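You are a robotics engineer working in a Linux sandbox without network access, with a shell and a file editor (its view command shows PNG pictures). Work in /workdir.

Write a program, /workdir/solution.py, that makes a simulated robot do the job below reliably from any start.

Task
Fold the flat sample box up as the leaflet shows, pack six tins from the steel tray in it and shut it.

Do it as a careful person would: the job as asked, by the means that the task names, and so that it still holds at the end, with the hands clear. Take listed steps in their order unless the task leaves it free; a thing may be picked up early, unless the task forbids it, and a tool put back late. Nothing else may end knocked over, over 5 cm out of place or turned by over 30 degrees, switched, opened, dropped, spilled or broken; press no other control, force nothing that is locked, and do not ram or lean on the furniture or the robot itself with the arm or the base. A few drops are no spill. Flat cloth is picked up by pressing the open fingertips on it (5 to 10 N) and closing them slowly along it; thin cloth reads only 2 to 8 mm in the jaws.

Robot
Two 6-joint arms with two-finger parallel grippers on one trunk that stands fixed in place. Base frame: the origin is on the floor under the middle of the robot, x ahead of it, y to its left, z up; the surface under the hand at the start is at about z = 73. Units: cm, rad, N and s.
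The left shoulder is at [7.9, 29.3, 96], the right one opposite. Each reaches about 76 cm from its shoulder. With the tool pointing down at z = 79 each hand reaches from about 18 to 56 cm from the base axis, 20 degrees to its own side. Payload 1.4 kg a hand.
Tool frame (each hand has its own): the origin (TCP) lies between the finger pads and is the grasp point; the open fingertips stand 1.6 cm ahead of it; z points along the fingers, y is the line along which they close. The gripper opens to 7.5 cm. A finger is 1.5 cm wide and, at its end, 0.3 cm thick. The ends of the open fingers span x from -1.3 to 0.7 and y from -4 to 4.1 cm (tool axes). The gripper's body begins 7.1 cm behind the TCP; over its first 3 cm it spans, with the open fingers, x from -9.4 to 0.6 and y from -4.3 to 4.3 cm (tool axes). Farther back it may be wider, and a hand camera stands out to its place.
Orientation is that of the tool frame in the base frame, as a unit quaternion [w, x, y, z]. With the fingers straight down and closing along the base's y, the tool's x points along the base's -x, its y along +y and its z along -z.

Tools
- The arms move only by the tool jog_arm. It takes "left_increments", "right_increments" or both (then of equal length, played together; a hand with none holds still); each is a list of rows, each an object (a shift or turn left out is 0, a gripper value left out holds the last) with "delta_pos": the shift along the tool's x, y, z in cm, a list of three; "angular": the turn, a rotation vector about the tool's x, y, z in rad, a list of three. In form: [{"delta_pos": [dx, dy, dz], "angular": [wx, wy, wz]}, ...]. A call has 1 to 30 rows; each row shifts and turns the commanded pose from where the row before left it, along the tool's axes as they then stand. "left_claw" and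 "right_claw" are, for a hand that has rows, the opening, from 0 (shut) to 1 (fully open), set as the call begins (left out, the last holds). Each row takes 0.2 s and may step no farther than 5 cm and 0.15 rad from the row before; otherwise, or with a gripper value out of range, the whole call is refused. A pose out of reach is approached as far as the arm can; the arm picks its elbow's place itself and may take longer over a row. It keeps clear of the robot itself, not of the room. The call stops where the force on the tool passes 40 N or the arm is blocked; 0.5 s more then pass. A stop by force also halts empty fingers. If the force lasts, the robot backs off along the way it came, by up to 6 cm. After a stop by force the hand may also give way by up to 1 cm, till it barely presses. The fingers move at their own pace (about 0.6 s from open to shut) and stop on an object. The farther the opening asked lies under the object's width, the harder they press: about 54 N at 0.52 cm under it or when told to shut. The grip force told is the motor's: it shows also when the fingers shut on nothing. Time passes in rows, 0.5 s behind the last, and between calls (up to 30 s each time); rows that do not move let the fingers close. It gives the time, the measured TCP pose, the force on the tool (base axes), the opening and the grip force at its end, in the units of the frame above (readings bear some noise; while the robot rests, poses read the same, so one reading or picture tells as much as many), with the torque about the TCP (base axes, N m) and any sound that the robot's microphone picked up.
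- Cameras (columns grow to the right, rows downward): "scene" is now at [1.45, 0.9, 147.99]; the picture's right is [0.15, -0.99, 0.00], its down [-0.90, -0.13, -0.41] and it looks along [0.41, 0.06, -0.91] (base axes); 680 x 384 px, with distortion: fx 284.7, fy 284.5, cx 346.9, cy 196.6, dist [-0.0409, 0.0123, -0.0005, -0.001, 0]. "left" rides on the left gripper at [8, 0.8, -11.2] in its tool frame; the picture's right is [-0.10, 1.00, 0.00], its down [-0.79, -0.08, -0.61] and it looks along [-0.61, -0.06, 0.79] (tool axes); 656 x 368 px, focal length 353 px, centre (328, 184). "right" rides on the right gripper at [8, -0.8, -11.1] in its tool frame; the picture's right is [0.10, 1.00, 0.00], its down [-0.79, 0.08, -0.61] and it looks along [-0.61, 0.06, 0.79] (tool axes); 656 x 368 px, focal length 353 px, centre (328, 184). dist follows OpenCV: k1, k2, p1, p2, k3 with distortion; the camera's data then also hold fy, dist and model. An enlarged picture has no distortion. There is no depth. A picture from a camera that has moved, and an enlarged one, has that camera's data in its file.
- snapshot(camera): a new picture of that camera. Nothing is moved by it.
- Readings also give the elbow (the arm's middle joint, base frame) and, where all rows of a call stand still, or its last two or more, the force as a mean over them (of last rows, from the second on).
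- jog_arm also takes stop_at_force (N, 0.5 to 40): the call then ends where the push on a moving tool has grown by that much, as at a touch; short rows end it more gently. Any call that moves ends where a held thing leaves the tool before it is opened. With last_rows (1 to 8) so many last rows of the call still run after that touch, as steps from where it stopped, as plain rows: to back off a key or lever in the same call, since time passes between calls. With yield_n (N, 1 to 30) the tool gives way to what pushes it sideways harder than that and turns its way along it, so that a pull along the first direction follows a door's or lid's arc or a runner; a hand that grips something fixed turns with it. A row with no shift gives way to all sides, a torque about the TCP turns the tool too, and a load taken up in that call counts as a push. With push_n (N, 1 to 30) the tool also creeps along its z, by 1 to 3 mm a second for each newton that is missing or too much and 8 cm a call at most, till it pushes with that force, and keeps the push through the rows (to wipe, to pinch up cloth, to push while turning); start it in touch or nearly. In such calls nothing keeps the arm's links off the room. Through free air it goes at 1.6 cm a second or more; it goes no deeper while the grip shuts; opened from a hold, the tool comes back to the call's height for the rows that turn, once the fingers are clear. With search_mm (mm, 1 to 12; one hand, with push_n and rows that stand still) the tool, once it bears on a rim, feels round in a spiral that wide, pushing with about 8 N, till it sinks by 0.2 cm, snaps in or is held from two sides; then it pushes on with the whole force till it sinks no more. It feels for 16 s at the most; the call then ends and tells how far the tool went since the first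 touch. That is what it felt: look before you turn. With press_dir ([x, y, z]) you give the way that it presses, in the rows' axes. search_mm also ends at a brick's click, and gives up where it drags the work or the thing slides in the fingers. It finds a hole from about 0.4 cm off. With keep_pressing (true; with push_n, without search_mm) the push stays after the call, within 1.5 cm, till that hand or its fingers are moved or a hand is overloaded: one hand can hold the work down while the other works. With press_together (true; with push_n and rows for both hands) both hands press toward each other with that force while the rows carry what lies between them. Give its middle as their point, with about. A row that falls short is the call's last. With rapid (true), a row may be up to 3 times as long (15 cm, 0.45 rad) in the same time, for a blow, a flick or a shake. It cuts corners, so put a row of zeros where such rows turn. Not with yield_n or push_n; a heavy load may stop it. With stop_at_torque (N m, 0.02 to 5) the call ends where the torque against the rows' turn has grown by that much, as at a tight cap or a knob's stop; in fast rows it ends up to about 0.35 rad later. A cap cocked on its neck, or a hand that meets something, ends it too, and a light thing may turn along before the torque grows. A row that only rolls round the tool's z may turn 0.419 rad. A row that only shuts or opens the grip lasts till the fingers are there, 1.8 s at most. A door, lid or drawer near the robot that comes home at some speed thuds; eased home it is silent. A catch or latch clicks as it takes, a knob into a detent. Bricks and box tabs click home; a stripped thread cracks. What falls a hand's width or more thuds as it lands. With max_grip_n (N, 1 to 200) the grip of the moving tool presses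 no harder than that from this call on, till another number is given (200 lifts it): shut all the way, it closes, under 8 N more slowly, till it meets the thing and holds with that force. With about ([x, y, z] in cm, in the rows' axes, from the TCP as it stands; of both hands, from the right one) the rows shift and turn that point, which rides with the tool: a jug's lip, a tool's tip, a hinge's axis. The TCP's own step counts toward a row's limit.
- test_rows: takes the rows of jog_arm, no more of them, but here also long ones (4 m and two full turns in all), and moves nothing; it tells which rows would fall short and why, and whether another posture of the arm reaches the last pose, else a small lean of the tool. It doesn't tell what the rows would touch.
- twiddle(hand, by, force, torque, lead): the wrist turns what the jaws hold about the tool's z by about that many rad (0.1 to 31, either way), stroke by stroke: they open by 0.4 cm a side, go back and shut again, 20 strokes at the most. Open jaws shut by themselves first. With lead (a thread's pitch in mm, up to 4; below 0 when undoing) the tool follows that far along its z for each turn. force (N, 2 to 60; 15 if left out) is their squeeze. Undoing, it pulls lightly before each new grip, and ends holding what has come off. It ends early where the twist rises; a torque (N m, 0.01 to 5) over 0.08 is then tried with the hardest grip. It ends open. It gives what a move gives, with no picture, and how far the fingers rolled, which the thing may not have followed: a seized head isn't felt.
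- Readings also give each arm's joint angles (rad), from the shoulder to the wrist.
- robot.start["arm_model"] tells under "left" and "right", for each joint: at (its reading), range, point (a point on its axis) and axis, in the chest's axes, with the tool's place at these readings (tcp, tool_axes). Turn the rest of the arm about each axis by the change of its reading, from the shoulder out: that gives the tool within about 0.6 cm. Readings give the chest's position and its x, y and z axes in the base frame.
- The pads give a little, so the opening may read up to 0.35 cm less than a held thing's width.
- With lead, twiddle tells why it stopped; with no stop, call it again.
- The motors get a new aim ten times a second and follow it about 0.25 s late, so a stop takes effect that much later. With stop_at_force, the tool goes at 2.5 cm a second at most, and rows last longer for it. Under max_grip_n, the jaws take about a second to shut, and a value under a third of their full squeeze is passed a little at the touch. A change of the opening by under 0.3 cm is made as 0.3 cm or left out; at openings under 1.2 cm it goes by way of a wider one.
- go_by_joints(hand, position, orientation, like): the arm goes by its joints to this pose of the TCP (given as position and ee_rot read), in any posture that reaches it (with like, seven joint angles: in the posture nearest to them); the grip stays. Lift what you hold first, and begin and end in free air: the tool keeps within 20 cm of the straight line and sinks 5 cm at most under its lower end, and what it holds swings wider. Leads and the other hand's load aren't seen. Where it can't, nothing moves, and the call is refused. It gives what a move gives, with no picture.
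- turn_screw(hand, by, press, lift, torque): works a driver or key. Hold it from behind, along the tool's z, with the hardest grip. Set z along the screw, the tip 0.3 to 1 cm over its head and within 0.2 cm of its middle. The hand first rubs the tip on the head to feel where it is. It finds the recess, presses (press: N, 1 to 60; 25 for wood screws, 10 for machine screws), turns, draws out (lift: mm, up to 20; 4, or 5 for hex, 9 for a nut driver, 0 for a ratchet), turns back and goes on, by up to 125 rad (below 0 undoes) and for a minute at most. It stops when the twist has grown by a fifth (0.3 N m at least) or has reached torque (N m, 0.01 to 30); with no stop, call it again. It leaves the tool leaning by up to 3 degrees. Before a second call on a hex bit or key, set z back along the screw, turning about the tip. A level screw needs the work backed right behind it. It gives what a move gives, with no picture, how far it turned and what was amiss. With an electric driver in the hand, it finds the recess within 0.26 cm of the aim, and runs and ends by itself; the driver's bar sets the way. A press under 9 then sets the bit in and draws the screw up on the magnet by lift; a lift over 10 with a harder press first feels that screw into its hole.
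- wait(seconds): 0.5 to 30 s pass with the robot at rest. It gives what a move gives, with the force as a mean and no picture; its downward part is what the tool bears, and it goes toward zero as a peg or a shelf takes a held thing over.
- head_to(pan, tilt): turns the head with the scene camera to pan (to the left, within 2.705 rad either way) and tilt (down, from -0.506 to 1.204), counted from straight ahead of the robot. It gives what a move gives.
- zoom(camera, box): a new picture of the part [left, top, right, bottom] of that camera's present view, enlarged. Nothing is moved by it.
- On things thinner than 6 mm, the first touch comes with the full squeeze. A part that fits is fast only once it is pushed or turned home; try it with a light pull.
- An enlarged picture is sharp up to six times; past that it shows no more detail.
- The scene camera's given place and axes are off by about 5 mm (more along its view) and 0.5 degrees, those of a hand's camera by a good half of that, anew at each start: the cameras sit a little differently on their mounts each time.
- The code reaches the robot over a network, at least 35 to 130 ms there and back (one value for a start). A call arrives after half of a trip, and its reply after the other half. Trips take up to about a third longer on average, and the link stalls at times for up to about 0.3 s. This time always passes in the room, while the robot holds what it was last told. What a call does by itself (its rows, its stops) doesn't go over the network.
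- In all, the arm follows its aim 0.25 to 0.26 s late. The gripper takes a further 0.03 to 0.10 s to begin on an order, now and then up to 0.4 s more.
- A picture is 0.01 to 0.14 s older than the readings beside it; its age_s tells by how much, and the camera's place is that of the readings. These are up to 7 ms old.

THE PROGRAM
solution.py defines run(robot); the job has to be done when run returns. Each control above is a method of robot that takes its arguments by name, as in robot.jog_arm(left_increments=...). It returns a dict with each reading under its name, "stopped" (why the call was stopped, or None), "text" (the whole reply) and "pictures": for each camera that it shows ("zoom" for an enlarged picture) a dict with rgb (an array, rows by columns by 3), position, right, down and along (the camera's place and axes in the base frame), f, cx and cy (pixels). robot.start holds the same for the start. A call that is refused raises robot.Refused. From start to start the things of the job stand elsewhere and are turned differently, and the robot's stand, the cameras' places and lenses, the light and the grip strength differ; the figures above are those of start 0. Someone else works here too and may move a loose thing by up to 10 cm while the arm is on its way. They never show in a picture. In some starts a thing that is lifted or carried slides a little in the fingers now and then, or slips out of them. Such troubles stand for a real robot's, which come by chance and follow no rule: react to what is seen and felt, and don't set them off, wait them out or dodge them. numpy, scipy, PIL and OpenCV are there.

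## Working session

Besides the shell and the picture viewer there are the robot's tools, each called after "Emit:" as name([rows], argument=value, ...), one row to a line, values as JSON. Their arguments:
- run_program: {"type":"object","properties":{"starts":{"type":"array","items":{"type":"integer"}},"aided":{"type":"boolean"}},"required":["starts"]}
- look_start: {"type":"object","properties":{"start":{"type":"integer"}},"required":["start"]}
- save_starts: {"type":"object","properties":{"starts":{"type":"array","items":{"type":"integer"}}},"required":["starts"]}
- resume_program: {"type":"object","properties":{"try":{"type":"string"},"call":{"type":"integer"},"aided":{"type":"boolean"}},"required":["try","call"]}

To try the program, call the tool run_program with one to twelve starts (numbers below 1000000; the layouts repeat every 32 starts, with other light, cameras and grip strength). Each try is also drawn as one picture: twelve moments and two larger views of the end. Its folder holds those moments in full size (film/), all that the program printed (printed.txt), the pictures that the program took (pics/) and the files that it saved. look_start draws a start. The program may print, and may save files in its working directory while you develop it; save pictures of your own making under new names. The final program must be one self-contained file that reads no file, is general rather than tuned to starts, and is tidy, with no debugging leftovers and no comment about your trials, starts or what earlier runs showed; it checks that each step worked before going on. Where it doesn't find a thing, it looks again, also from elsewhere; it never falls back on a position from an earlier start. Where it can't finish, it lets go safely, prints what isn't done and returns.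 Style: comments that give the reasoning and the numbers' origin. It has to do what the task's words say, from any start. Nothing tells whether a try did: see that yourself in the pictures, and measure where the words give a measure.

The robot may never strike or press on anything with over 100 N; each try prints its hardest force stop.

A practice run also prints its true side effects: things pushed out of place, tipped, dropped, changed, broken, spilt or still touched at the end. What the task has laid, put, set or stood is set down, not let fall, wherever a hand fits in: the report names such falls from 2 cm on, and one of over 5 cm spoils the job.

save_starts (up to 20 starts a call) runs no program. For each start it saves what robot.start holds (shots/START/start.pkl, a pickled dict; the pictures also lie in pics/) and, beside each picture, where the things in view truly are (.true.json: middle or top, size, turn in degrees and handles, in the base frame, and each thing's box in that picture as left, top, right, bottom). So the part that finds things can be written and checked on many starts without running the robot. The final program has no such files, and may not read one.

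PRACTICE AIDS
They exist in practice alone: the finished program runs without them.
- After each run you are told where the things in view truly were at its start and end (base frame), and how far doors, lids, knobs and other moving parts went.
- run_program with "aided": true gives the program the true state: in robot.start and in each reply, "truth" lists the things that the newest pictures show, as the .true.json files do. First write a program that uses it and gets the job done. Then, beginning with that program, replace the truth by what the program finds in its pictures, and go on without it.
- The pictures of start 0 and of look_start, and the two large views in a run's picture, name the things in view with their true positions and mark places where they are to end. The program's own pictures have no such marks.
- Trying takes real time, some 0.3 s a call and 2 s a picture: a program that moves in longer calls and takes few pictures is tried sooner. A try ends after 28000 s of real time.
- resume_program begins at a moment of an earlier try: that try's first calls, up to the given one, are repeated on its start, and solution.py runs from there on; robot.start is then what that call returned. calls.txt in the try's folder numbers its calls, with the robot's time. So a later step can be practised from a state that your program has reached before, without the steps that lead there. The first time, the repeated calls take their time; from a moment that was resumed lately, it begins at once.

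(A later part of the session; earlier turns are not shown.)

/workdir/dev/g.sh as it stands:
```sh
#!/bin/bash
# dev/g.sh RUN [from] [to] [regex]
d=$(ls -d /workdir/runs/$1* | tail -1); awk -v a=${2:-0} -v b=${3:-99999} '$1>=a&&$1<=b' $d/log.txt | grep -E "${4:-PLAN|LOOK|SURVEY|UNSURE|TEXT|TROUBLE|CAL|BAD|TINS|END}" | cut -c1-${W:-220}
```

Emit:
run_program(starts=[3,11,12,7], aided=true)

```text
start 3: the program ran to its end; ended at 744 s after 483 calls; force stops 1, the hardest at 40 N; side effects: none; picture: runs/058_start3/film.png
truly, at the start (base frame, cm): flat sample box middle [48.9, -9.9, 73.1], turned -178.0 degrees; tin middle [56.9, 20.7, 74.5], turned -114.0 degrees; flat sample box inside top [48.9, -10.1, 73.3], turned -178.0 degrees; tin middle [62.4, 15.5, 74.5], turned -68.0 degrees; tin middle [67.6, 21.0, 74.5], turned -91.0 degrees; tin middle [51.3, 25.9, 74.5], turned -160.0 degrees; tin middle [62.1, 26.2, 74.5], turned -137.0 degrees; tin middle [56.5, 31.4, 74.5], turned 177.0 degrees; flat sample box right front ear middle [36.4, -0.1, 73.1], turned to -0.0 degrees (shut 90.0, open 0.0); flat sample box right side middle [36.8, -10.3, 73.1], turned to 0.0 degrees (shut 90.0, open 0.0); flat sample box right back ear middle [37.1, -20.4, 73.1], turned to 0.0 degrees (shut 90.0, open 0.0); flat sample box front wall middle [48.5, 0.2, 73.1], turned to -0.0 degrees (shut 90.0, open 0.0); flat sample box wall top middle [48.4, 3.0, 73.1], turned to -0.0 degrees (shut 90.0, open 0.0); flat sample box inner wall middle [48.4, 5.7, 73.1], turned to 0.0 degrees (shut 90.0, open 0.0); flat sample box back wall middle [49.2, -20.1, 73.1], turned to -0.0 degrees (shut 90.0, open 0.0); flat sample box right lid wing middle [38.5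, -30.3, 73.1], turned to 0.0 degrees (shut 90.0, open 0.0)
truly, at the end (base frame, cm): flat sample box middle [43.2, -24.0, 73.1], turned -172.0 degrees; tin middle [56.9, 20.7, 74.5], turned -114.0 degrees; flat sample box inside top [43.2, -24.2, 73.3], turned -172.0 degrees; tin middle [62.4, 15.5, 74.5], turned -68.0 degrees; tin middle [67.6, 21.0, 74.5], turned -91.0 degrees; tin middle [51.3, 25.9, 74.5], turned -160.0 degrees; tin middle [62.1, 26.2, 74.5], turned -137.0 degrees; tin middle [56.5, 31.4, 74.5], turned 177.0 degrees; flat sample box right lid wing middle [35.1, -45.4, 73.2], turned to 0.0 degrees (shut 90.0, open 0.0); flat sample box right back ear middle [37.1, -32.7, 76.0], turned to 81.4 degrees (shut 90.0, open 0.0); flat sample box lid middle [46.1, -43.5, 73.2], turned to -0.1 degrees (shut 90.0, open 0.0); flat sample box lid flap middle [47.4, -52.6, 73.1], turned to 0.0 degrees (shut 90.0, open 0.0); flat sample box back wall middle [44.7, -34.0, 73.2], turned to 0.0 degrees (shut 90.0, open 0.0); flat sample box right side middle [33.3, -25.4, 75.6], turned to 81.5 degrees (shut 90.0, open 0.0); flat sample box left back ear middle [51.6, -30.8, 76.0], turned to 77.0 degrees (shut 90.0, open 0.0); flat sample box left lid wing middle [57.1, -42.2, 73.2], turned to 0.4 degrees (shut 90.0, open 0.0)
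truly, parts that move: flat sample box right front ear turns from 90 (shut) to 0 (open) degrees: -0 at the start, -19.4 to 159.3 on the way, 82.3 at the end; flat sample box right side turns from 90 (shut) to 0 (open) degrees: 0 at the start, 0 to 145.7 on the way, 81.5 at the end; flat sample box right back ear turns from 90 (shut) to 0 (open) degrees: 0 at the start, -19.6 to 156.8 on the way, 81.4 at the end; flat sample box front wall turns from 90 (shut) to 0 (open) degrees: -0 at the start, -3.1 to 91 on the way, 51.8 at the end; flat sample box wall top turns from 90 (shut) to 0 (open) degrees: -0 at the start, -0.5 to 27.2 on the way, 11.6 at the end; flat sample box inner wall turns from 90 (shut) to 0 (open) degrees: 0 at the start, 0 to 99.5 on the way, 55.6 at the end; flat sample box back wall turns from 90 (shut) to 0 (open) degrees: -0 at the start, -0 to 0.8 on the way, 0 at the end; flat sample box right lid wing turns from 90 (shut) to 0 (open) degrees: 0 at the start, 0 to 0 on the way, 0 at the end
While raising the far side: stopped in row 1 (right hand): the force on the tool passed its limit at 40 N (the readings are from after the stop); the commanded pose is now the measured one.
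While doubling the front wall: stopped in row 2 (left hand): the held thing left the tool; the commanded pose is now the measured one.
While doubling the front wall: stopped in row 2 (left hand): the held thing left the tool; the commanded pose is now the measured one.
While doubling the front wall: stopped in row 2 (left hand): the held thing left the tool; the commanded pose is now the measured one.
While doubling the front wall: stopped in row 2 (left hand): the held thing left the tool; the commanded pose is now the measured one.
Failed at doubling the front wall. Not done: doubling the front wall; locking the tabs; folding the far wing in; folding the near wing in; folding the flap in; pressing the far back ear home; pressing the near back ear home; packing the tins; shutting the lid.

start 11: the program ran to its end; ended at 702 s after 461 calls; force stops 3, the hardest at 43 N; side effects: tasting caddy was pushed out of place; tasting tray was pushed out of place; tasting lid was pushed out of place; tasting cup was pushed out of place; tasting infuser was pushed out of place; sample box front is still touched; picture: runs/058_start11/film.png
truly, at the start (base frame, cm): flat sample box middle [33.4, -8.3, 73.1], turned -167.0 degrees; tin middle [25.6, 28.1, 74.5], turned 103.0 degrees; flat sample box inside top [33.5, -8.5, 73.3], turned -167.0 degrees; tin middle [29.3, 34.7, 74.5], turned 126.0 degrees; tin middle [35.9, 31.0, 74.5], turned 80.0 degrees; tin middle [42.6, 27.3, 74.5], turned 34.0 degrees; tin middle [38.9, 20.7, 74.5], turned 11.0 degrees; tin middle [32.3, 24.4, 74.5], turned 57.0 degrees; flat sample box front wall middle [31.1, 1.6, 73.1], turned to -0.0 degrees (shut 90.0, open 0.0); flat sample box wall top middle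 [30.5, 4.3, 73.1], turned to -0.0 degrees (shut 90.0, open 0.0); flat sample box inner wall middle [29.8, 6.9, 73.1], turned to 0.0 degrees (shut 90.0, open 0.0); flat sample box right front ear middle [19.3, -1.1, 73.1], turned to -0.0 degrees (shut 90.0, open 0.0); flat sample box right side middle [21.7, -11.1, 73.1], turned to 0.0 degrees (shut 90.0, open 0.0); flat sample box left front ear middle [42.9, 4.5, 73.1], turned to -0.0 degrees (shut 90.0, open 0.0); steel tray middle [34.1, 27.7, 73.6], turned 61.0 degrees; flat sample box left side middle [45.2, -5.5, 73.1], turned to 0.0 degrees (shut 90.0, open 0.0)
truly, at the end (base frame, cm): flat sample box middle [32.7, 42.7, 93.0], turned -6.0 degrees; tin middle [25.6, 28.1, 74.5], turned 103.0 degrees; tin middle [29.3, 34.7, 74.5], turned 126.0 degrees; tin middle [35.9, 31.0, 74.5], turned 80.0 degrees; tin middle [42.6, 27.3, 74.5], turned 34.0 degrees; tin middle [38.9, 20.7, 74.5], turned 11.0 degrees; tin middle [32.3, 24.4, 74.5], turned 57.0 degrees; flat sample box front wall middle [31.1, 36.8, 98.2], turned to 90.0 degrees (shut 90.0, open 0.0); flat sample box inner wall middle [31.3, 38.3, 98.4], turned to 126.0 degrees (shut 90.0, open 0.0); flat sample box wall top middle [30.9, 38.1, 100.6], turned to 30.8 degrees (shut 90.0, open 0.0); flat sample box right side middle [42.0, 42.7, 96.9], turned to 87.9 degrees (shut 90.0, open 0.0); flat sample box left back ear middle [26.9, 51.6, 91.0], turned to 79.5 degrees (shut 90.0, open 0.0); flat sample box back wall middle [34.5, 51.7, 88.7], turned to -8.8 degrees (shut 90.0, open 0.0); flat sample box right back ear middle [43.0, 51.8, 92.9], turned to 13.9 degrees (shut 90.0, open 0.0); steel tray middle [34.1, 27.7, 73.6], turned 61.0 degrees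; sample box leaflet middle [44.8, 71.5, 86.3], turned 162.0 degrees
truly, parts that move: flat sample box front wall turns from 90 (shut) to 0 (open) degrees: -0 at the start, -0.6 to 93 on the way, 90 at the end; flat sample box wall top turns from 90 (shut) to 0 (open) degrees: -0 at the start, -0.6 to 37.2 on the way, 30.8 at the end; flat sample box inner wall turns from 90 (shut) to 0 (open) degrees: 0 at the start, 0 to 126 on the way, 126 at the end; flat sample box right front ear turns from 90 (shut) to 0 (open) degrees: -0 at the start, -21.8 to 158.4 on the way, 89.6 at the end; flat sample box right side turns from 90 (shut) to 0 (open) degrees: 0 at the start, 0 to 146.8 on the way, 87.9 at the end; flat sample box left front ear turns from 90 (shut) to 0 (open) degrees: -0 at the start, -17.3 to 157.8 on the way, 89.6 at the end; flat sample box left side turns from 90 (shut) to 0 (open) degrees: 0 at the start, 0 to 144.7 on the way, 87.9 at the end; flat sample box lid flap turns from 90 (shut) to 0 (open) degrees: 0 at the start, 0 to 0 on the way, 0 at the end
While doubling the front wall: stopped in row 2 (left hand): the force on the tool passed its limit at 43 N (the readings are from after the stop); the commanded pose is now the measured one.
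While doubling the front wall: stopped in row 2 (left hand): the force on the tool passed its limit at 42 N (the readings are from after the stop); the commanded pose is now the measured one.
While doubling the front wall: stopped in row 2 (left hand): the force on the tool passed its limit at 42 N (the readings are from after the stop); the commanded pose is now the measured one.
While doubling the front wall: the box is not to be seen.
Failed at finding the box. Not done: doubling the front wall; locking the tabs; folding the far wing in; folding the near wing in; folding the flap in; pressing the far back ear home; pressing the near back ear home; packing the tins; shutting the lid.

start 12: the program ran to its end; ended at 836 s after 513 calls; force stops 1, the hardest at 40 N; side effects: none; picture: runs/058_start12/film.png
truly, at the start (base frame, cm): flat sample box middle [47.9, -20.1, 73.1], turned -178.0 degrees; tin middle [58.6, 20.4, 74.5], turned -35.0 degrees; flat sample box inside top [47.9, -20.3, 73.3], turned -178.0 degrees; tin middle [45.5, 9.6, 74.5], turned -104.0 degrees; tin middle [60.3, 13.0, 74.5], turned -12.0 degrees; tin middle [43.8, 17.0, 74.5], turned -127.0 degrees; tin middle [51.2, 18.7, 74.5], turned -81.0 degrees; tin middle [52.9, 11.3, 74.5], turned -58.0 degrees; flat sample box right front ear middle [35.4, -10.4, 73.1], turned to -0.0 degrees (shut 90.0, open 0.0); flat sample box right side middle [35.7, -20.6, 73.1], turned to 0.0 degrees (shut 90.0, open 0.0); flat sample box front wall middle [47.5, -10.0, 73.1], turned to -0.0 degrees (shut 90.0, open 0.0); flat sample box wall top middle [47.3, -7.2, 73.1], turned to -0.0 degrees (shut 90.0, open 0.0); flat sample box inner wall middle [47.2, -4.5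, 73.1], turned to -0.0 degrees (shut 90.0, open 0.0); flat sample box right back ear middle [36.2, -30.7, 73.1], turned to 0.0 degrees (shut 90.0, open 0.0); flat sample box back wall middle [48.3, -30.2, 73.1], turned to -0.0 degrees (shut 90.0, open 0.0); flat sample box left front ear middle [59.5, -9.4, 73.1], turned to -0.0 degrees (shut 90.0, open 0.0)
truly, at the end (base frame, cm): flat sample box middle [38.1, 27.5, 74.5], turned -165.0 degrees; tin middle [58.6, 20.4, 74.5], turned -35.0 degrees; flat sample box inside top [38.1, 27.3, 74.7], turned -165.0 degrees; tin middle [45.5, 9.6, 74.5], turned -103.0 degrees; tin middle [60.3, 13.0, 74.5], turned -12.0 degrees; tin middle [51.2, 18.7, 74.5], turned -81.0 degrees; tin middle [52.9, 11.4, 74.5], turned -58.0 degrees; flat sample box inner wall middle [35.3, 36.6, 79.0], turned to 62.4 degrees (shut 90.0, open 0.0); flat sample box wall top middle [35.0, 38.3, 77.2], turned to 35.3 degrees (shut 90.0, open 0.0); flat sample box right front ear middle [29.0, 33.3, 75.9], turned to 82.0 degrees (shut 90.0, open 0.0); flat sample box front wall middle [35.6, 36.5, 75.2], turned to 49.6 degrees (shut 90.0, open 0.0); flat sample box right side middle [28.3, 25.1, 76.4], turned to 82.3 degrees (shut 90.0, open 0.0); flat sample box left front ear middle [42.6, 36.9, 76.5], turned to 84.2 degrees (shut 90.0, open 0.0); flat sample box left side middle [47.3, 30.3, 77.5], turned to 86.4 degrees (shut 90.0, open 0.0); flat sample box right back ear middle [32.8, 17.6, 77.9], turned to 63.6 degrees (shut 90.0, open 0.0); flat sample box left back ear middle [46.7, 22.2, 78.4], turned to 80.0 degrees (shut 90.0, open 0.0)
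truly, parts that move: flat sample box right front ear turns from 90 (shut) to 0 (open) degrees: -0 at the start, -19.4 to 159.4 on the way, 82 at the end; flat sample box right side turns from 90 (shut) to 0 (open) degrees: 0 at the start, 0 to 145.9 on the way, 82.3 at the end; flat sample box front wall turns from 90 (shut) to 0 (open) degrees: -0 at the start, -2.6 to 92.3 on the way, 49.6 at the end; flat sample box wall top turns from 90 (shut) to 0 (open) degrees: -0 at the start, -0.4 to 97.5 on the way, 35.3 at the end; flat sample box inner wall turns from 90 (shut) to 0 (open) degrees: -0 at the start, -0 to 123.8 on the way, 62.4 at the end; flat sample box right back ear turns from 90 (shut) to 0 (open) degrees: 0 at the start, -19.6 to 156 on the way, 63.6 at the end; flat sample box back wall turns from 90 (shut) to 0 (open) degrees: -0 at the start, -0.1 to 3.2 on the way, 3.2 at the end; flat sample box left front ear turns from 90 (shut) to 0 (open) degrees: -0 at the start, -31.8 to 144.9 on the way, 84.2 at the end
While raising the near side: the right hand's camera does not see the box as the head's did.
While raising the near side: stopped in row 2 (right hand): the force on the tool passed its limit at 40 N (the readings are from after the stop); the commanded pose is now the measured one.
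While raising the far side: stopped in row 3 (right hand): the held thing left the tool; the commanded pose is now the measured one.
While doubling the front wall: stopped in row 2 (left hand): the held thing left the tool; the commanded pose is now the measured one.
While doubling the front wall: stopped in row 2 (left hand): the held thing left the tool; the commanded pose is now the measured one.
While doubling the front wall: the box is not to be seen.
Failed at finding the box. Not done: doubling the front wall; locking the tabs; folding the far wing in; folding the near wing in; folding the flap in; pressing the far back ear home; pressing the near back ear home; packing the tins; shutting the lid.

start 7: the program ran to its end; ended at 879 s after 557 calls; force stops 2, the hardest at 40 N; side effects: none; picture: runs/058_start7/film.png
truly, at the start (base frame, cm): flat sample box middle [48.8, -17.4, 73.1], turned -149.0 degrees; tin middle [57.3, 22.8, 74.5], turned 90.0 degrees; tin middle [47.2, 9.1, 74.5], turned 159.0 degrees; tin middle [54.0, 12.6, 74.5], turned 113.0 degrees; tin middle [60.8, 16.0, 74.5], turned 67.0 degrees; tin middle [50.6, 19.3, 74.5], turned 136.0 degrees; tin middle [43.8, 15.9, 74.5], turned -178.0 degrees; flat sample box right front ear middle [33.2, -14.7, 73.1], turned to -0.0 degrees (shut 90.0, open 0.0); flat sample box inner wall middle [40.9, -3.9, 73.1], turned to 0.0 degrees (shut 90.0, open 0.0); flat sample box wall top middle [42.3, -6.3, 73.1], turned to -0.0 degrees (shut 90.0, open 0.0); flat sample box front wall middle [43.7, -8.7, 73.1], turned to -0.0 degrees (shut 90.0, open 0.0); flat sample box right side middle [38.4, -23.6, 73.1], turned to 0.0 degrees (shut 90.0, open 0.0); flat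 sample box left front ear middle [54.0, -2.4, 73.1], turned to -0.0 degrees (shut 90.0, open 0.0); flat sample box right back ear middle [43.6, -32.2, 73.1], turned to 0.0 degrees (shut 90.0, open 0.0); flat sample box left side middle [59.3, -11.2, 73.1], turned to 0.0 degrees (shut 90.0, open 0.0); flat sample box back wall middle [54.0, -26.1, 73.1], turned to -0.0 degrees (shut 90.0, open 0.0)
truly, at the end (base frame, cm): flat sample box middle [42.3, -21.3, 73.1], turned -174.0 degrees; tin middle [57.3, 22.8, 74.5], turned 90.0 degrees; flat sample box inside top [42.3, -21.5, 73.3], turned -174.0 degrees; tin middle [47.2, 9.1, 74.5], turned 159.0 degrees; tin middle [54.0, 12.6, 74.5], turned 113.0 degrees; tin middle [60.8, 16.0, 74.5], turned 67.0 degrees; tin middle [50.6, 19.3, 74.5], turned 136.0 degrees; tin middle [43.8, 15.9, 74.5], turned -178.0 degrees; flat sample box right lid wing middle [33.5, -42.4, 73.2], turned to 0.1 degrees (shut 90.0, open 0.0); flat sample box right back ear middle [35.8, -29.9, 76.0], turned to 79.3 degrees (shut 90.0, open 0.0); flat sample box lid middle [44.4, -40.9, 73.2], turned to -0.1 degrees (shut 90.0, open 0.0); flat sample box lid flap middle [45.4, -50.0, 73.2], turned to 0.0 degrees (shut 90.0, open 0.0); flat sample box back wall middle [43.4, -31.4, 73.2], turned to 0.0 degrees (shut 90.0, open 0.0); flat sample box right side middle [32.3, -22.4, 75.6], turned to 81.4 degrees (shut 90.0, open 0.0); flat sample box left back ear middle [50.4, -28.3, 76.0], turned to 80.0 degrees (shut 90.0, open 0.0); flat sample box left lid wing middle [55.5, -40.0, 73.2], turned to 0.4 degrees (shut 90.0, open 0.0)
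truly, parts that move: flat sample box right front ear turns from 90 (shut) to 0 (open) degrees: -0 at the start, -18.7 to 157.1 on the way, 81.5 at the end; flat sample box inner wall turns from 90 (shut) to 0 (open) degrees: 0 at the start, 0 to 103.4 on the way, 54.4 at the end; flat sample box wall top turns from 90 (shut) to 0 (open) degrees: -0 at the start, -0.5 to 27.9 on the way, 12 at the end; flat sample box front wall turns from 90 (shut) to 0 (open) degrees: -0 at the start, -1 to 91.7 on the way, 51.5 at the end; flat sample box right side turns from 90 (shut) to 0 (open) degrees: 0 at the start, 0 to 145.6 on the way, 81.4 at the end; flat sample box left front ear turns from 90 (shut) to 0 (open) degrees: -0 at the start, -17.6 to 160.1 on the way, 82.6 at the end; flat sample box right back ear turns from 90 (shut) to 0 (open) degrees: 0 at the start, -18.9 to 153.4 on the way, 79.3 at the end; flat sample box left side turns from 90 (shut) to 0 (open) degrees: 0 at the start, 0 to 144.9 on the way, 81.4 at the end
While raising the far side: stopped in row 2 (right hand): the force on the tool passed its limit at 40 N (the readings are from after the stop); the commanded pose is now the measured one.
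While folding the far front ear in: the hands can't reach the box for this.
While doubling the front wall: stopped in row 2 (left hand): the force on the tool passed its limit at 40 N (the readings are from after the stop); the commanded pose is now the measured one.
While doubling the front wall: stopped in row 2 (left hand): the held thing left the tool; the commanded pose is now the measured one.
While doubling the front wall: stopped in row 2 (left hand): the held thing left the tool; the commanded pose is now the measured one.
Failed at doubling the front wall. Not done: doubling the front wall; locking the tabs; folding the far wing in; folding the near wing in; folding the flap in; pressing the far back ear home; pressing the near back ear home; packing the tins; shutting the lid.
```

```bash
cd /workdir; grep -h END runs/058*/log.txt; a=$(grep -m1 "STEP doubling" runs/058_start7/log.txt | cut -d' ' -f1); W=190 dev/g.sh 058_start7 $a 999 | grep -v TINS | sed -E 's/ (far|near)[FB]?=[-0-9\/]+//g; s/the readings are from.*//' | head -48
```

```text
461 END real=1311
513 END real=1463
483 END real=1289
557 END real=1541
351 PLAN rim right along -2.7 flip 1 skew 0 back 1.8 top 41
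363 LOOK r 55/55 w5/303 s55 box 43.0,-23.8,10.1 42.5,-24.2,10.0 rim=6/5 inner=3/3
363 PLAN rim right along -2.7 flip 1 skew 0 back 1.8 top 50
375 LOOK r 52/53 w4/286 s51 box 43.1,-24.0,10.1 42.6,-24.4,10.0 rim=10/8 inner=4/6
375 PLAN left m-0.0 z 0.0,-0.7,-0.7 | at -2,-5,2 z 0.0,-0.0,-1.0
392 LOOK l 49/51 w10/177 s44 r21 box 43.0,-24.1,10.2 42.7,-24.3,10.0 front=43/42 rim=14/10 inner=6/9
392 PLAN right m0.1 z 0.0,-0.5,-0.9
403 LOOK r 51/55 w7/301 s44 r33 box 43.4,-24.1,11.1 42.8,-24.3,11.0 front=44/40 rim=29/12 inner=8/35
403 PLAN right m0.1 z 0.2,-0.1,-1.0
412 LOOK r 56/61 w7/259 s48 r33 box 43.3,-24.4,11.4 43.1,-24.6,11.0 front=44/36 rim=30/12 inner=8/41
412 PLAN right m0.2 z -0.0,-0.1,-1.0
421 LOOK r 56/65 w6/309 s46 r31 box 43.7,-24.5,12.9 43.6,-24.7,13.0 front=43/35 rim=30/12 inner=9/41
421 PLAN right m0.3 z -0.0,-0.2,-1.0
430 LOOK r 56/63 w5/311 s48 r30 box 44.4,-24.8,14.7 44.2,-25.0,14.0 front=42/34 rim=30/12 inner=9/42
430 PLAN right m0.2 z 0.0,-0.2,-1.0
439 LOOK r 61/78 w6/309 s44 r32 box 44.8,-25.1,16.3 44.7,-25.4,16.0 front=41/32 rim=30/12 inner=9/44
439 PLAN right m0.4 z -0.0,-0.2,-1.0
448 LOOK r 58/68 w7/314 s46 r32 box 45.1,-25.5,17.8 44.9,-25.7,17.0 front=40/32 rim=30/11 inner=9/43
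448 PLAN right m0.4 z 0.0,-0.2,-1.0
457 LOOK r 57/64 w5/318 s48 r31 box 45.8,-25.6,19.2 45.6,-25.9,19.0 front=39/32 rim=30/11 inner=9/43
457 PLAN right m0.3 z 0.0,-0.2,-1.0
468 UNSURE 42/52 w8/311 s30 r38 box 45.7,-25.7,19.2 46.0,-26.2,20.0 front=37 rim=31 inner=10
469 SURVEY  276/282 w33/777 s253 r234 box 46.4,-25.8,19.8 46.0,-26.2,20.0 front=26 rim=55 inner=6
470 PLAN slide right at -10,0,4 z 0.2,0.0,-1.0 | at -11,0,8 z 0.2,0.0,-1.0 to 42.5,-21.0,6.0
480 SURVEY  235/236 w37/807 s218 box 42.6,-20.9,6.4 42.2,-21.2,6.0 front=31 rim=51 inner=3
482 PLAN left m-0.4 z 0.4,-0.6,-0.7 | at 0,-5,2 z 0.2,0.1,-1.0
500 TEXT ['stopped in row 2 (left hand): the force on the tool passed its limit at 40 N (
500 TROUBLE stopped in row 2 (left hand): the force on the tool passed its limit at 40 N (
509 SURVEY  265/275 w26/782 s243 r216 box 42.7,-21.0,6.3 42.3,-21.3,6.0 front=46 rim=53 inner=17
510 PLAN left m-0.4 z 0.4,-0.6,-0.7 | at 0,-5,2 z 0.2,0.1,-1.0
523 TEXT ['stopped in row 2 (left hand): the held thing left the tool; the commanded pose is now the measured one']
523 TROUBLE stopped in row 2 (left hand): the held thing left the tool; the commanded pose is now the measured one ['double_front', 'roll_front', 'roll', 'push', 'lead', 'steer', 'play']
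532 SURVEY  270/274 w23/780 s255 r214 box 42.7,-21.0,6.3 42.3,-21.3,6.0 front=48 rim=51 inner=16
533 PLAN left m-0.4 z 0.4,-0.6,-0.7 | at 0,-5,2 z 0.2,0.1,-1.0
547 TEXT ['stopped in row 2 (left hand): the held thing left the tool; the commanded pose is now the measured one']
547 TROUBLE stopped in row 2 (left hand): the held thing left the tool; the commanded pose is now the measured one ['double_front', 'roll_front', 'roll', 'push', 'lead', 'steer', 'play']
556 SURVEY  270/274 w23/779 s255 r218 box 42.7,-21.0,6.3 42.3,-21.3,6.0 front=49 rim=50 inner=16
557 END real=1541
```

```bash
cd /workdir; for s in 3 11 12; do a=$(grep -m1 "STEP doubling" runs/058_start$s/log.txt | cut -d' ' -f1); echo == $s; W=190 dev/g.sh 058_start$s $a 999 | grep -v TINS | sed -E 's/ (far|near)[FB]?=[-0-9\/]+//g; s/the readings are from.*//; s/box [-0-9., ]+//' | head -10; done
```

```text
== 3
270 PLAN rim right along -2.7 flip 1 skew 0 back 1.8 top 41
282 LOOK r 48/49 w4/269 s47 rim=6/5 inner=3/3
282 PLAN rim right along -2.7 flip 1 skew 0 back 1.8 top 50
296 LOOK r 48/48 w5/263 s48 rim=10/8 inner=4/6
296 PLAN rim right along -2.7 flip 1 skew 0 back 1.7 top 70
307 LOOK r 51/51 w4/259 s51 rim=20/10 inner=8/20
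307 PLAN left m0.8 z 0.0,-0.7,-0.7 | at -2,-2,2 z 0.0,-0.0,-1.0
326 LOOK l 37/40 w5/142 s34 r2 front=39/40 rim=23/12 inner=10/22
326 PLAN right m0.4 z -0.0,-0.3,-0.9
337 LOOK r 49/54 w5/282 s42 r27 front=42/39 rim=24/11 inner=11/34
== 11
260 PLAN rim right along -2.7 flip 1 skew 0 back 1.8 top 41
271 LOOK r 51/51 w5/295 s51 rim=6/6 inner=3/3
271 PLAN rim right along -2.7 flip 1 skew 0 back 1.8 top 51
282 LOOK r 52/53 w6/299 s51 rim=10/9 inner=4/4
282 PLAN rim right along -2.7 flip 1 skew 0 back 1.7 top 70
293 LOOK r 54/54 w4/290 s54 rim=17/12 inner=5/9
293 PLAN left m0.6 z 0.0,-0.7,-0.7 | at -2,-5,2 z 0.0,-0.0,-1.0
310 LOOK l 49/52 w10/177 s44 r12 front=41/42 rim=20/14 inner=7/12
310 PLAN right m0.1 z 0.0,-0.4,-0.9
321 LOOK r 54/55 w7/301 s49 r26 front=41/40 rim=32/16 inner=8/30
== 12
307 PLAN rim right along -2.7 flip 1 skew 0 back 1.8 top 41
320 LOOK r 48/49 w3/269 s48 rim=7/9 inner=3/0
320 PLAN rim right along -2.7 flip 1 skew 0 back 1.8 top 52
333 LOOK r 50/50 w5/277 s50 rim=10/12 inner=4/0
333 PLAN rim right along -2.7 flip 1 skew 0 back 1.7 top 70
343 LOOK r 48/49 w3/270 s47 rim=16/17 inner=4/1
343 PLAN left m0.5 z 0.0,-0.7,-0.7 | at -2,-5,2 z 0.0,-0.0,-1.0
360 LOOK l 49/52 w12/181 s43 r19 front=40/40 rim=19/19 inner=6/3
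360 PLAN right m0.4 z -0.0,-0.4,-0.9
371 LOOK r 50/52 w8/295 s44 r16 front=41/36 rim=32/44 inner=8/4
```

```bash
cd /workdir && W=170 dev/g.sh 058_start12 371 420 . | sed -E 's/ (far|near)[FB]?=[-0-9\/]+//g; s/the readings are from.*//; s/ M [-0-9.,]+//' | grep -v -E "TINS|STEP"; W=190 dev/g.sh 058_start12 421 999 | grep -v TINS | sed -E 's/ (far|near)[FB]?=[-0-9\/]+//g; s/the readings are from.*//' 
```

```text
371 LOOK r 50/52 w8/295 s44 r16 box 38.1,-23.1,9.8 39.1,-23.0,10.0 front=41/36 rim=32/44 inner=8/4
371 PLAN right m0.4 z 0.0,-0.2,-1.0
372 r tip 0.2,12.7,10.4 z 0.00,-0.17,-0.99 e 0.3,0.1,0.3 F -4,-3,1 w 3.03 0
373 check r 41/46 w6/295 s33 box 37.9,-23.2,9.8 39.1,-23.0,10.0 front=39/36 rim=33/44 inner=9/4
374 r tip 0.2,12.0,6.3 z 0.00,-0.17,-0.99 e 0.3,0.1,0.4 F 1,2,1 w 3.03 0
375 r tip 0.2,12.0,6.2 z -0.00,-0.17,-0.98 e 0.3,-0.0,0.3 F 0,-0,-0 w 0.23 30
376 r tip 0.3,9.9,4.9 z 0.01,0.81,-0.59 e 0.3,0.0,0.4 F -5,1,4 w 0.23 30
377 r tip 0.2,12.1,5.9 z 0.00,-0.07,-1.00 e 0.2,0.2,0.3 F -4,-3,1 w 0.23 30
378 r tip 0.2,12.0,5.9 z 0.00,-0.07,-1.00 e 0.3,0.0,0.3 F -0,1,0 w 2.03 0
379 r tip 0.2,12.2,9.9 z -0.00,-0.08,-1.00 e 0.2,-0.1,0.0 F 1,-0,-3 w 2.03 0
380 LOOK r 55/57 w6/299 s50 r31 box 37.7,-22.9,10.0 39.0,-22.9,10.0 front=39/33 rim=33/47 inner=9/4
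380 PLAN left m-0.2 z 0.2,-0.7,-0.7 | at -2,-5,2 z 0.2,0.1,-1.0
381 r tip -1.6,-4.7,3.6 z 0.24,0.08,-0.97 e 0.2,-0.0,0.2 F 3,1,-1 w 0.0 3
382 check r 87/92 w8/444 s77 box 38.0,-23.3,10.4 39.0,-22.9,10.0 front=36/33 rim=36 inner=12
383 r tip -1.7,-4.7,1.3 z 0.25,0.08,-0.97 e 0.2,-0.0,0.4 F -1,1,3 w 0.0 3
384 r tip -1.6,-4.6,0.7 z 0.25,0.08,-0.97 e 0.2,-0.0,0.3 F -1,-1,3 w 0.0 3
385 r tip -1.6,-4.7,0.6 z 0.25,0.08,-0.97 e 0.2,-0.1,0.4 F -1,0,5 w 0.0 3
386 r tip -1.7,-4.7,0.5 z 0.24,0.09,-0.97 e 0.2,-0.0,0.5 F -0,-0,12 w 0.0 3
387 r tip -1.8,-4.7,0.4 z 0.24,0.08,-0.97 e 1.9,0.2,1.1 F -1,-1,21 w 0.0 3
388 l tip -0.8,17.9,9.4 z 0.21,-0.65,-0.73 e -0.1,0.3,-0.0 F 0,0,2 w 4.45 0
389 check l 54/56 w11/142 s46 box 37.8,-23.5,9.3 39.0,-22.9,10.0 front=36/33 rim=36/47 inner=12/4
390 l tip -0.2,15.6,4.8 z 0.20,-0.65,-0.73 e -0.2,0.2,-0.1 F -3,2,2 w 4.45 0
391 l tip 0.0,9.8,5.8 z 0.21,-0.65,-0.73 e -0.1,0.2,-0.1 F -4,6,3 w 4.45 0
392 l tip -0.0,8.0,5.5 z 0.21,-0.66,-0.72 e -0.2,0.3,0.0 F -3,7,2 w 4.45 0
393 l tip -0.1,6.6,5.1 z 0.21,-0.63,-0.75 e -0.2,-0.2,0.4 F -0,2,3 w 4.13 0
394 l tip -0.1,6.2,4.7 z 0.19,-0.51,-0.84 e -0.2,-0.6,1.3 F -4,12,13 w 3.74 0
395 l tip -0.1,6.2,4.4 z 0.20,-0.50,-0.84 e -0.3,-0.9,1.9 F -3,16,21 w 3.74 0
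396 l tip -0.1,6.4,3.9 z 0.20,-0.30,-0.93 e -0.4,-1.2,2.4 F -2,8,29 w 3.28 2
397 l tip 0.3,6.9,1.8 z 0.24,-0.11,-0.97 e -0.2,-1.1,1.3 F 1,-1,9 w 2.41 1
398 r tip -1.4,-4.6,3.5 z 0.24,0.09,-0.97 e 0.1,-0.0,0.1 F 1,-1,-3 w 0.0 3
399 l tip 0.4,6.7,1.5 z 0.23,-0.15,-0.96 e 0.4,-0.5,0.0 F 5,-11,-1 w 1.53 45
400 l tip 0.1,7.2,1.3 z 0.22,-0.13,-0.97 e 0.1,-0.1,-0.1 F 2,-5,0 w 3.03 2
401 l tip -1.2,8.2,6.8 z 0.21,-0.12,-0.97 e 0.0,0.2,-0.5 F -1,1,-2 w 3.02 2
403 l tip 2.5,62.2,24.2 z 0.01,0.01,-1.00 e 0.2,0.3,-0.2 F 4,1,1 w 2.99 0
404 r tip -9.3,-21.2,24.5 z 0.00,0.00,-1.00 e 0.1,0.1,0.0 F -0,1,-3 w 0.0 3
405 UNSURE BAD 9/62 w4/230 s-34 r-28 box 37.8,-23.5,9.3 37.9,-19.9,7.0 front=36 rim=36 inner=12
406 SURVEY  213/217 w29/784 s193 r183 box 37.1,-20.1,6.6 37.9,-19.9,7.0 front=51 rim=51 inner=49
407 PLAN left m0.2 z 0.2,-0.7,-0.7 | at -2,-3,2 z 0.3,0.4,-0.9
408 r tip -1.6,-2.3,3.9 z 0.30,0.39,-0.87 e 0.2,-0.2,0.3 F 0,-1,2 w 0.0 3
409 check r 56/60 w26/330 s39 box 37.1,-20.2,7.2 37.9,-19.9,7.0 front=51/50 rim=51 inner=49/47
410 r tip -1.6,-2.2,1.4 z 0.31,0.39,-0.87 e 0.2,-0.1,0.3 F -0,1,4 w 0.0 3
411 r tip -1.6,-2.3,0.8 z 0.30,0.40,-0.87 e 0.3,-0.1,0.3 F -3,1,3 w 0.0 2
412 r tip -1.6,-2.2,0.7 z 0.30,0.40,-0.87 e 0.2,-0.0,0.3 F -2,-0,6 w 0.0 2
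413 r tip -1.6,-2.1,0.6 z 0.30,0.40,-0.87 e 0.2,0.0,0.5 F 0,-1,8 w 0.0 3
414 r tip -1.8,-2.4,0.3 z 0.30,0.39,-0.87 e 2.1,1.9,1.8 F -0,-1,23 w 0.0 2
415 l tip -0.7,14.0,9.1 z 0.21,-0.65,-0.73 e 0.0,0.3,-0.0 F -1,1,3 w 4.39 0
416 check l 30/35 w6/109 s22 box 36.8,-20.3,5.9 37.9,-19.9,7.0 front=51/50 rim=50/52 inner=48/47
417 l tip -0.3,11.7,4.5 z 0.20,-0.65,-0.73 e -0.2,0.3,-0.1 F -3,4,2 w 4.39 0
418 l tip 0.0,7.9,4.2 z 0.20,-0.67,-0.72 e -0.1,-0.0,0.3 F -4,6,5 w 4.39 0
419 l tip 0.0,7.0,3.9 z 0.21,-0.67,-0.71 e -0.1,-0.3,0.6 F -3,5,5 w 4.39 0
420 l tip -0.0,6.7,3.8 z 0.21,-0.61,-0.76 e -0.0,-0.6,0.8 F -4,3,6 w 4.11 1
422 TEXT ['stopped in row 2 (left hand): the held thing left the tool; the commanded pose is now the measured one']
422 TROUBLE stopped in row 2 (left hand): the held thing left the tool; the commanded pose is now the measured one ['double_front', 'roll_front', 'roll', 'push', 'lead', 'steer', 'play']
431 SURVEY  211/218 w23/783 s193 r167 box 37.1,-20.0,6.7 38.0,-19.8,7.0 front=53 rim=52 inner=42
432 PLAN left m0.3 z 0.2,-0.7,-0.7 | at -2,-3,2 z 0.3,0.4,-0.9
445 TEXT ['stopped in row 2 (left hand): the held thing left the tool; the commanded pose is now the measured one']
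445 TROUBLE stopped in row 2 (left hand): the held thing left the tool; the commanded pose is now the measured one ['double_front', 'roll_front', 'roll', 'push', 'lead', 'steer', 'play']
454 SURVEY  212/217 w25/783 s194 r174 box 37.1,-20.0,6.7 38.0,-19.8,7.0 front=53 rim=52 inner=42
455 PLAN left m0.3 z 0.2,-0.7,-0.7 | at -2,-3,2 z 0.3,0.4,-0.9
479 UNSURE BAD 0/47 w16/217 s-41 r-12 box 36.9,-20.2,6.2 38.1,27.5,15.0 front=52/50 rim=53/35 inner=43/62
480 SURVEY  BAD 123/264 w100/887 s-25 r-25 box 36.9,-20.2,6.2 38.1,27.5,15.0 front=52/50 rim=53/35 inner=43/62
483 SURVEY  BAD 123/283 w88/852 s-33 r-29 box 36.9,-20.2,6.2 38.1,27.5,15.0 front=52/50 rim=53/35 inner=43/62
486 SURVEY  BAD 117/235 w105/996 s-18 r-18 box 36.9,-20.2,6.2 38.1,27.5,15.0 front=52/50 rim=53/35 inner=43/62
486 TROUBLE the box is not to be seen ['double_front', 'roll_front', 'look', 'survey']
489 SURVEY  BAD 129/264 w96/887 s-13 r-12 box 36.9,-20.2,6.2 38.1,27.5,15.0 front=52/50 rim=53/35 inner=43/62
492 SURVEY  BAD 119/272 w87/848 s-31 r-25 box 36.9,-20.2,6.2 38.1,27.5,15.0 front=52/50 rim=53/35 inner=43/62
495 SURVEY  BAD 115/233 w103/998 s-19 r-19 box 36.9,-20.2,6.2 38.1,27.5,15.0 front=52/50 rim=53/35 inner=43/62
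498 SURVEY  BAD 130/265 w93/887 s-11 r-11 box 36.9,-20.2,6.2 38.1,27.5,15.0 front=52/50 rim=53/35 inner=43/62
501 SURVEY  BAD 108/284 w78/850 s-68 r-17 box 36.9,-20.2,6.2 38.1,27.5,15.0 front=52/50 rim=53/35 inner=43/62
504 SURVEY  BAD 120/234 w106/997 s-13 r-13 box 36.9,-20.2,6.2 38.1,27.5,15.0 front=52/50 rim=53/35 inner=43/62
507 SURVEY  BAD 135/264 w88/889 s0 r0 box 36.9,-20.2,6.2 38.1,27.5,15.0 front=52/50 rim=53/35 inner=43/62
510 SURVEY  BAD 117/273 w69/850 s-27 r-19 box 36.9,-20.2,6.2 38.1,27.5,15.0 front=52/50 rim=53/35 inner=43/62
513 SURVEY  BAD 119/235 w99/993 s-12 r-12 box 36.9,-20.2,6.2 38.1,27.5,15.0 front=52/50 rim=53/35 inner=43/62
513 END real=1463
```

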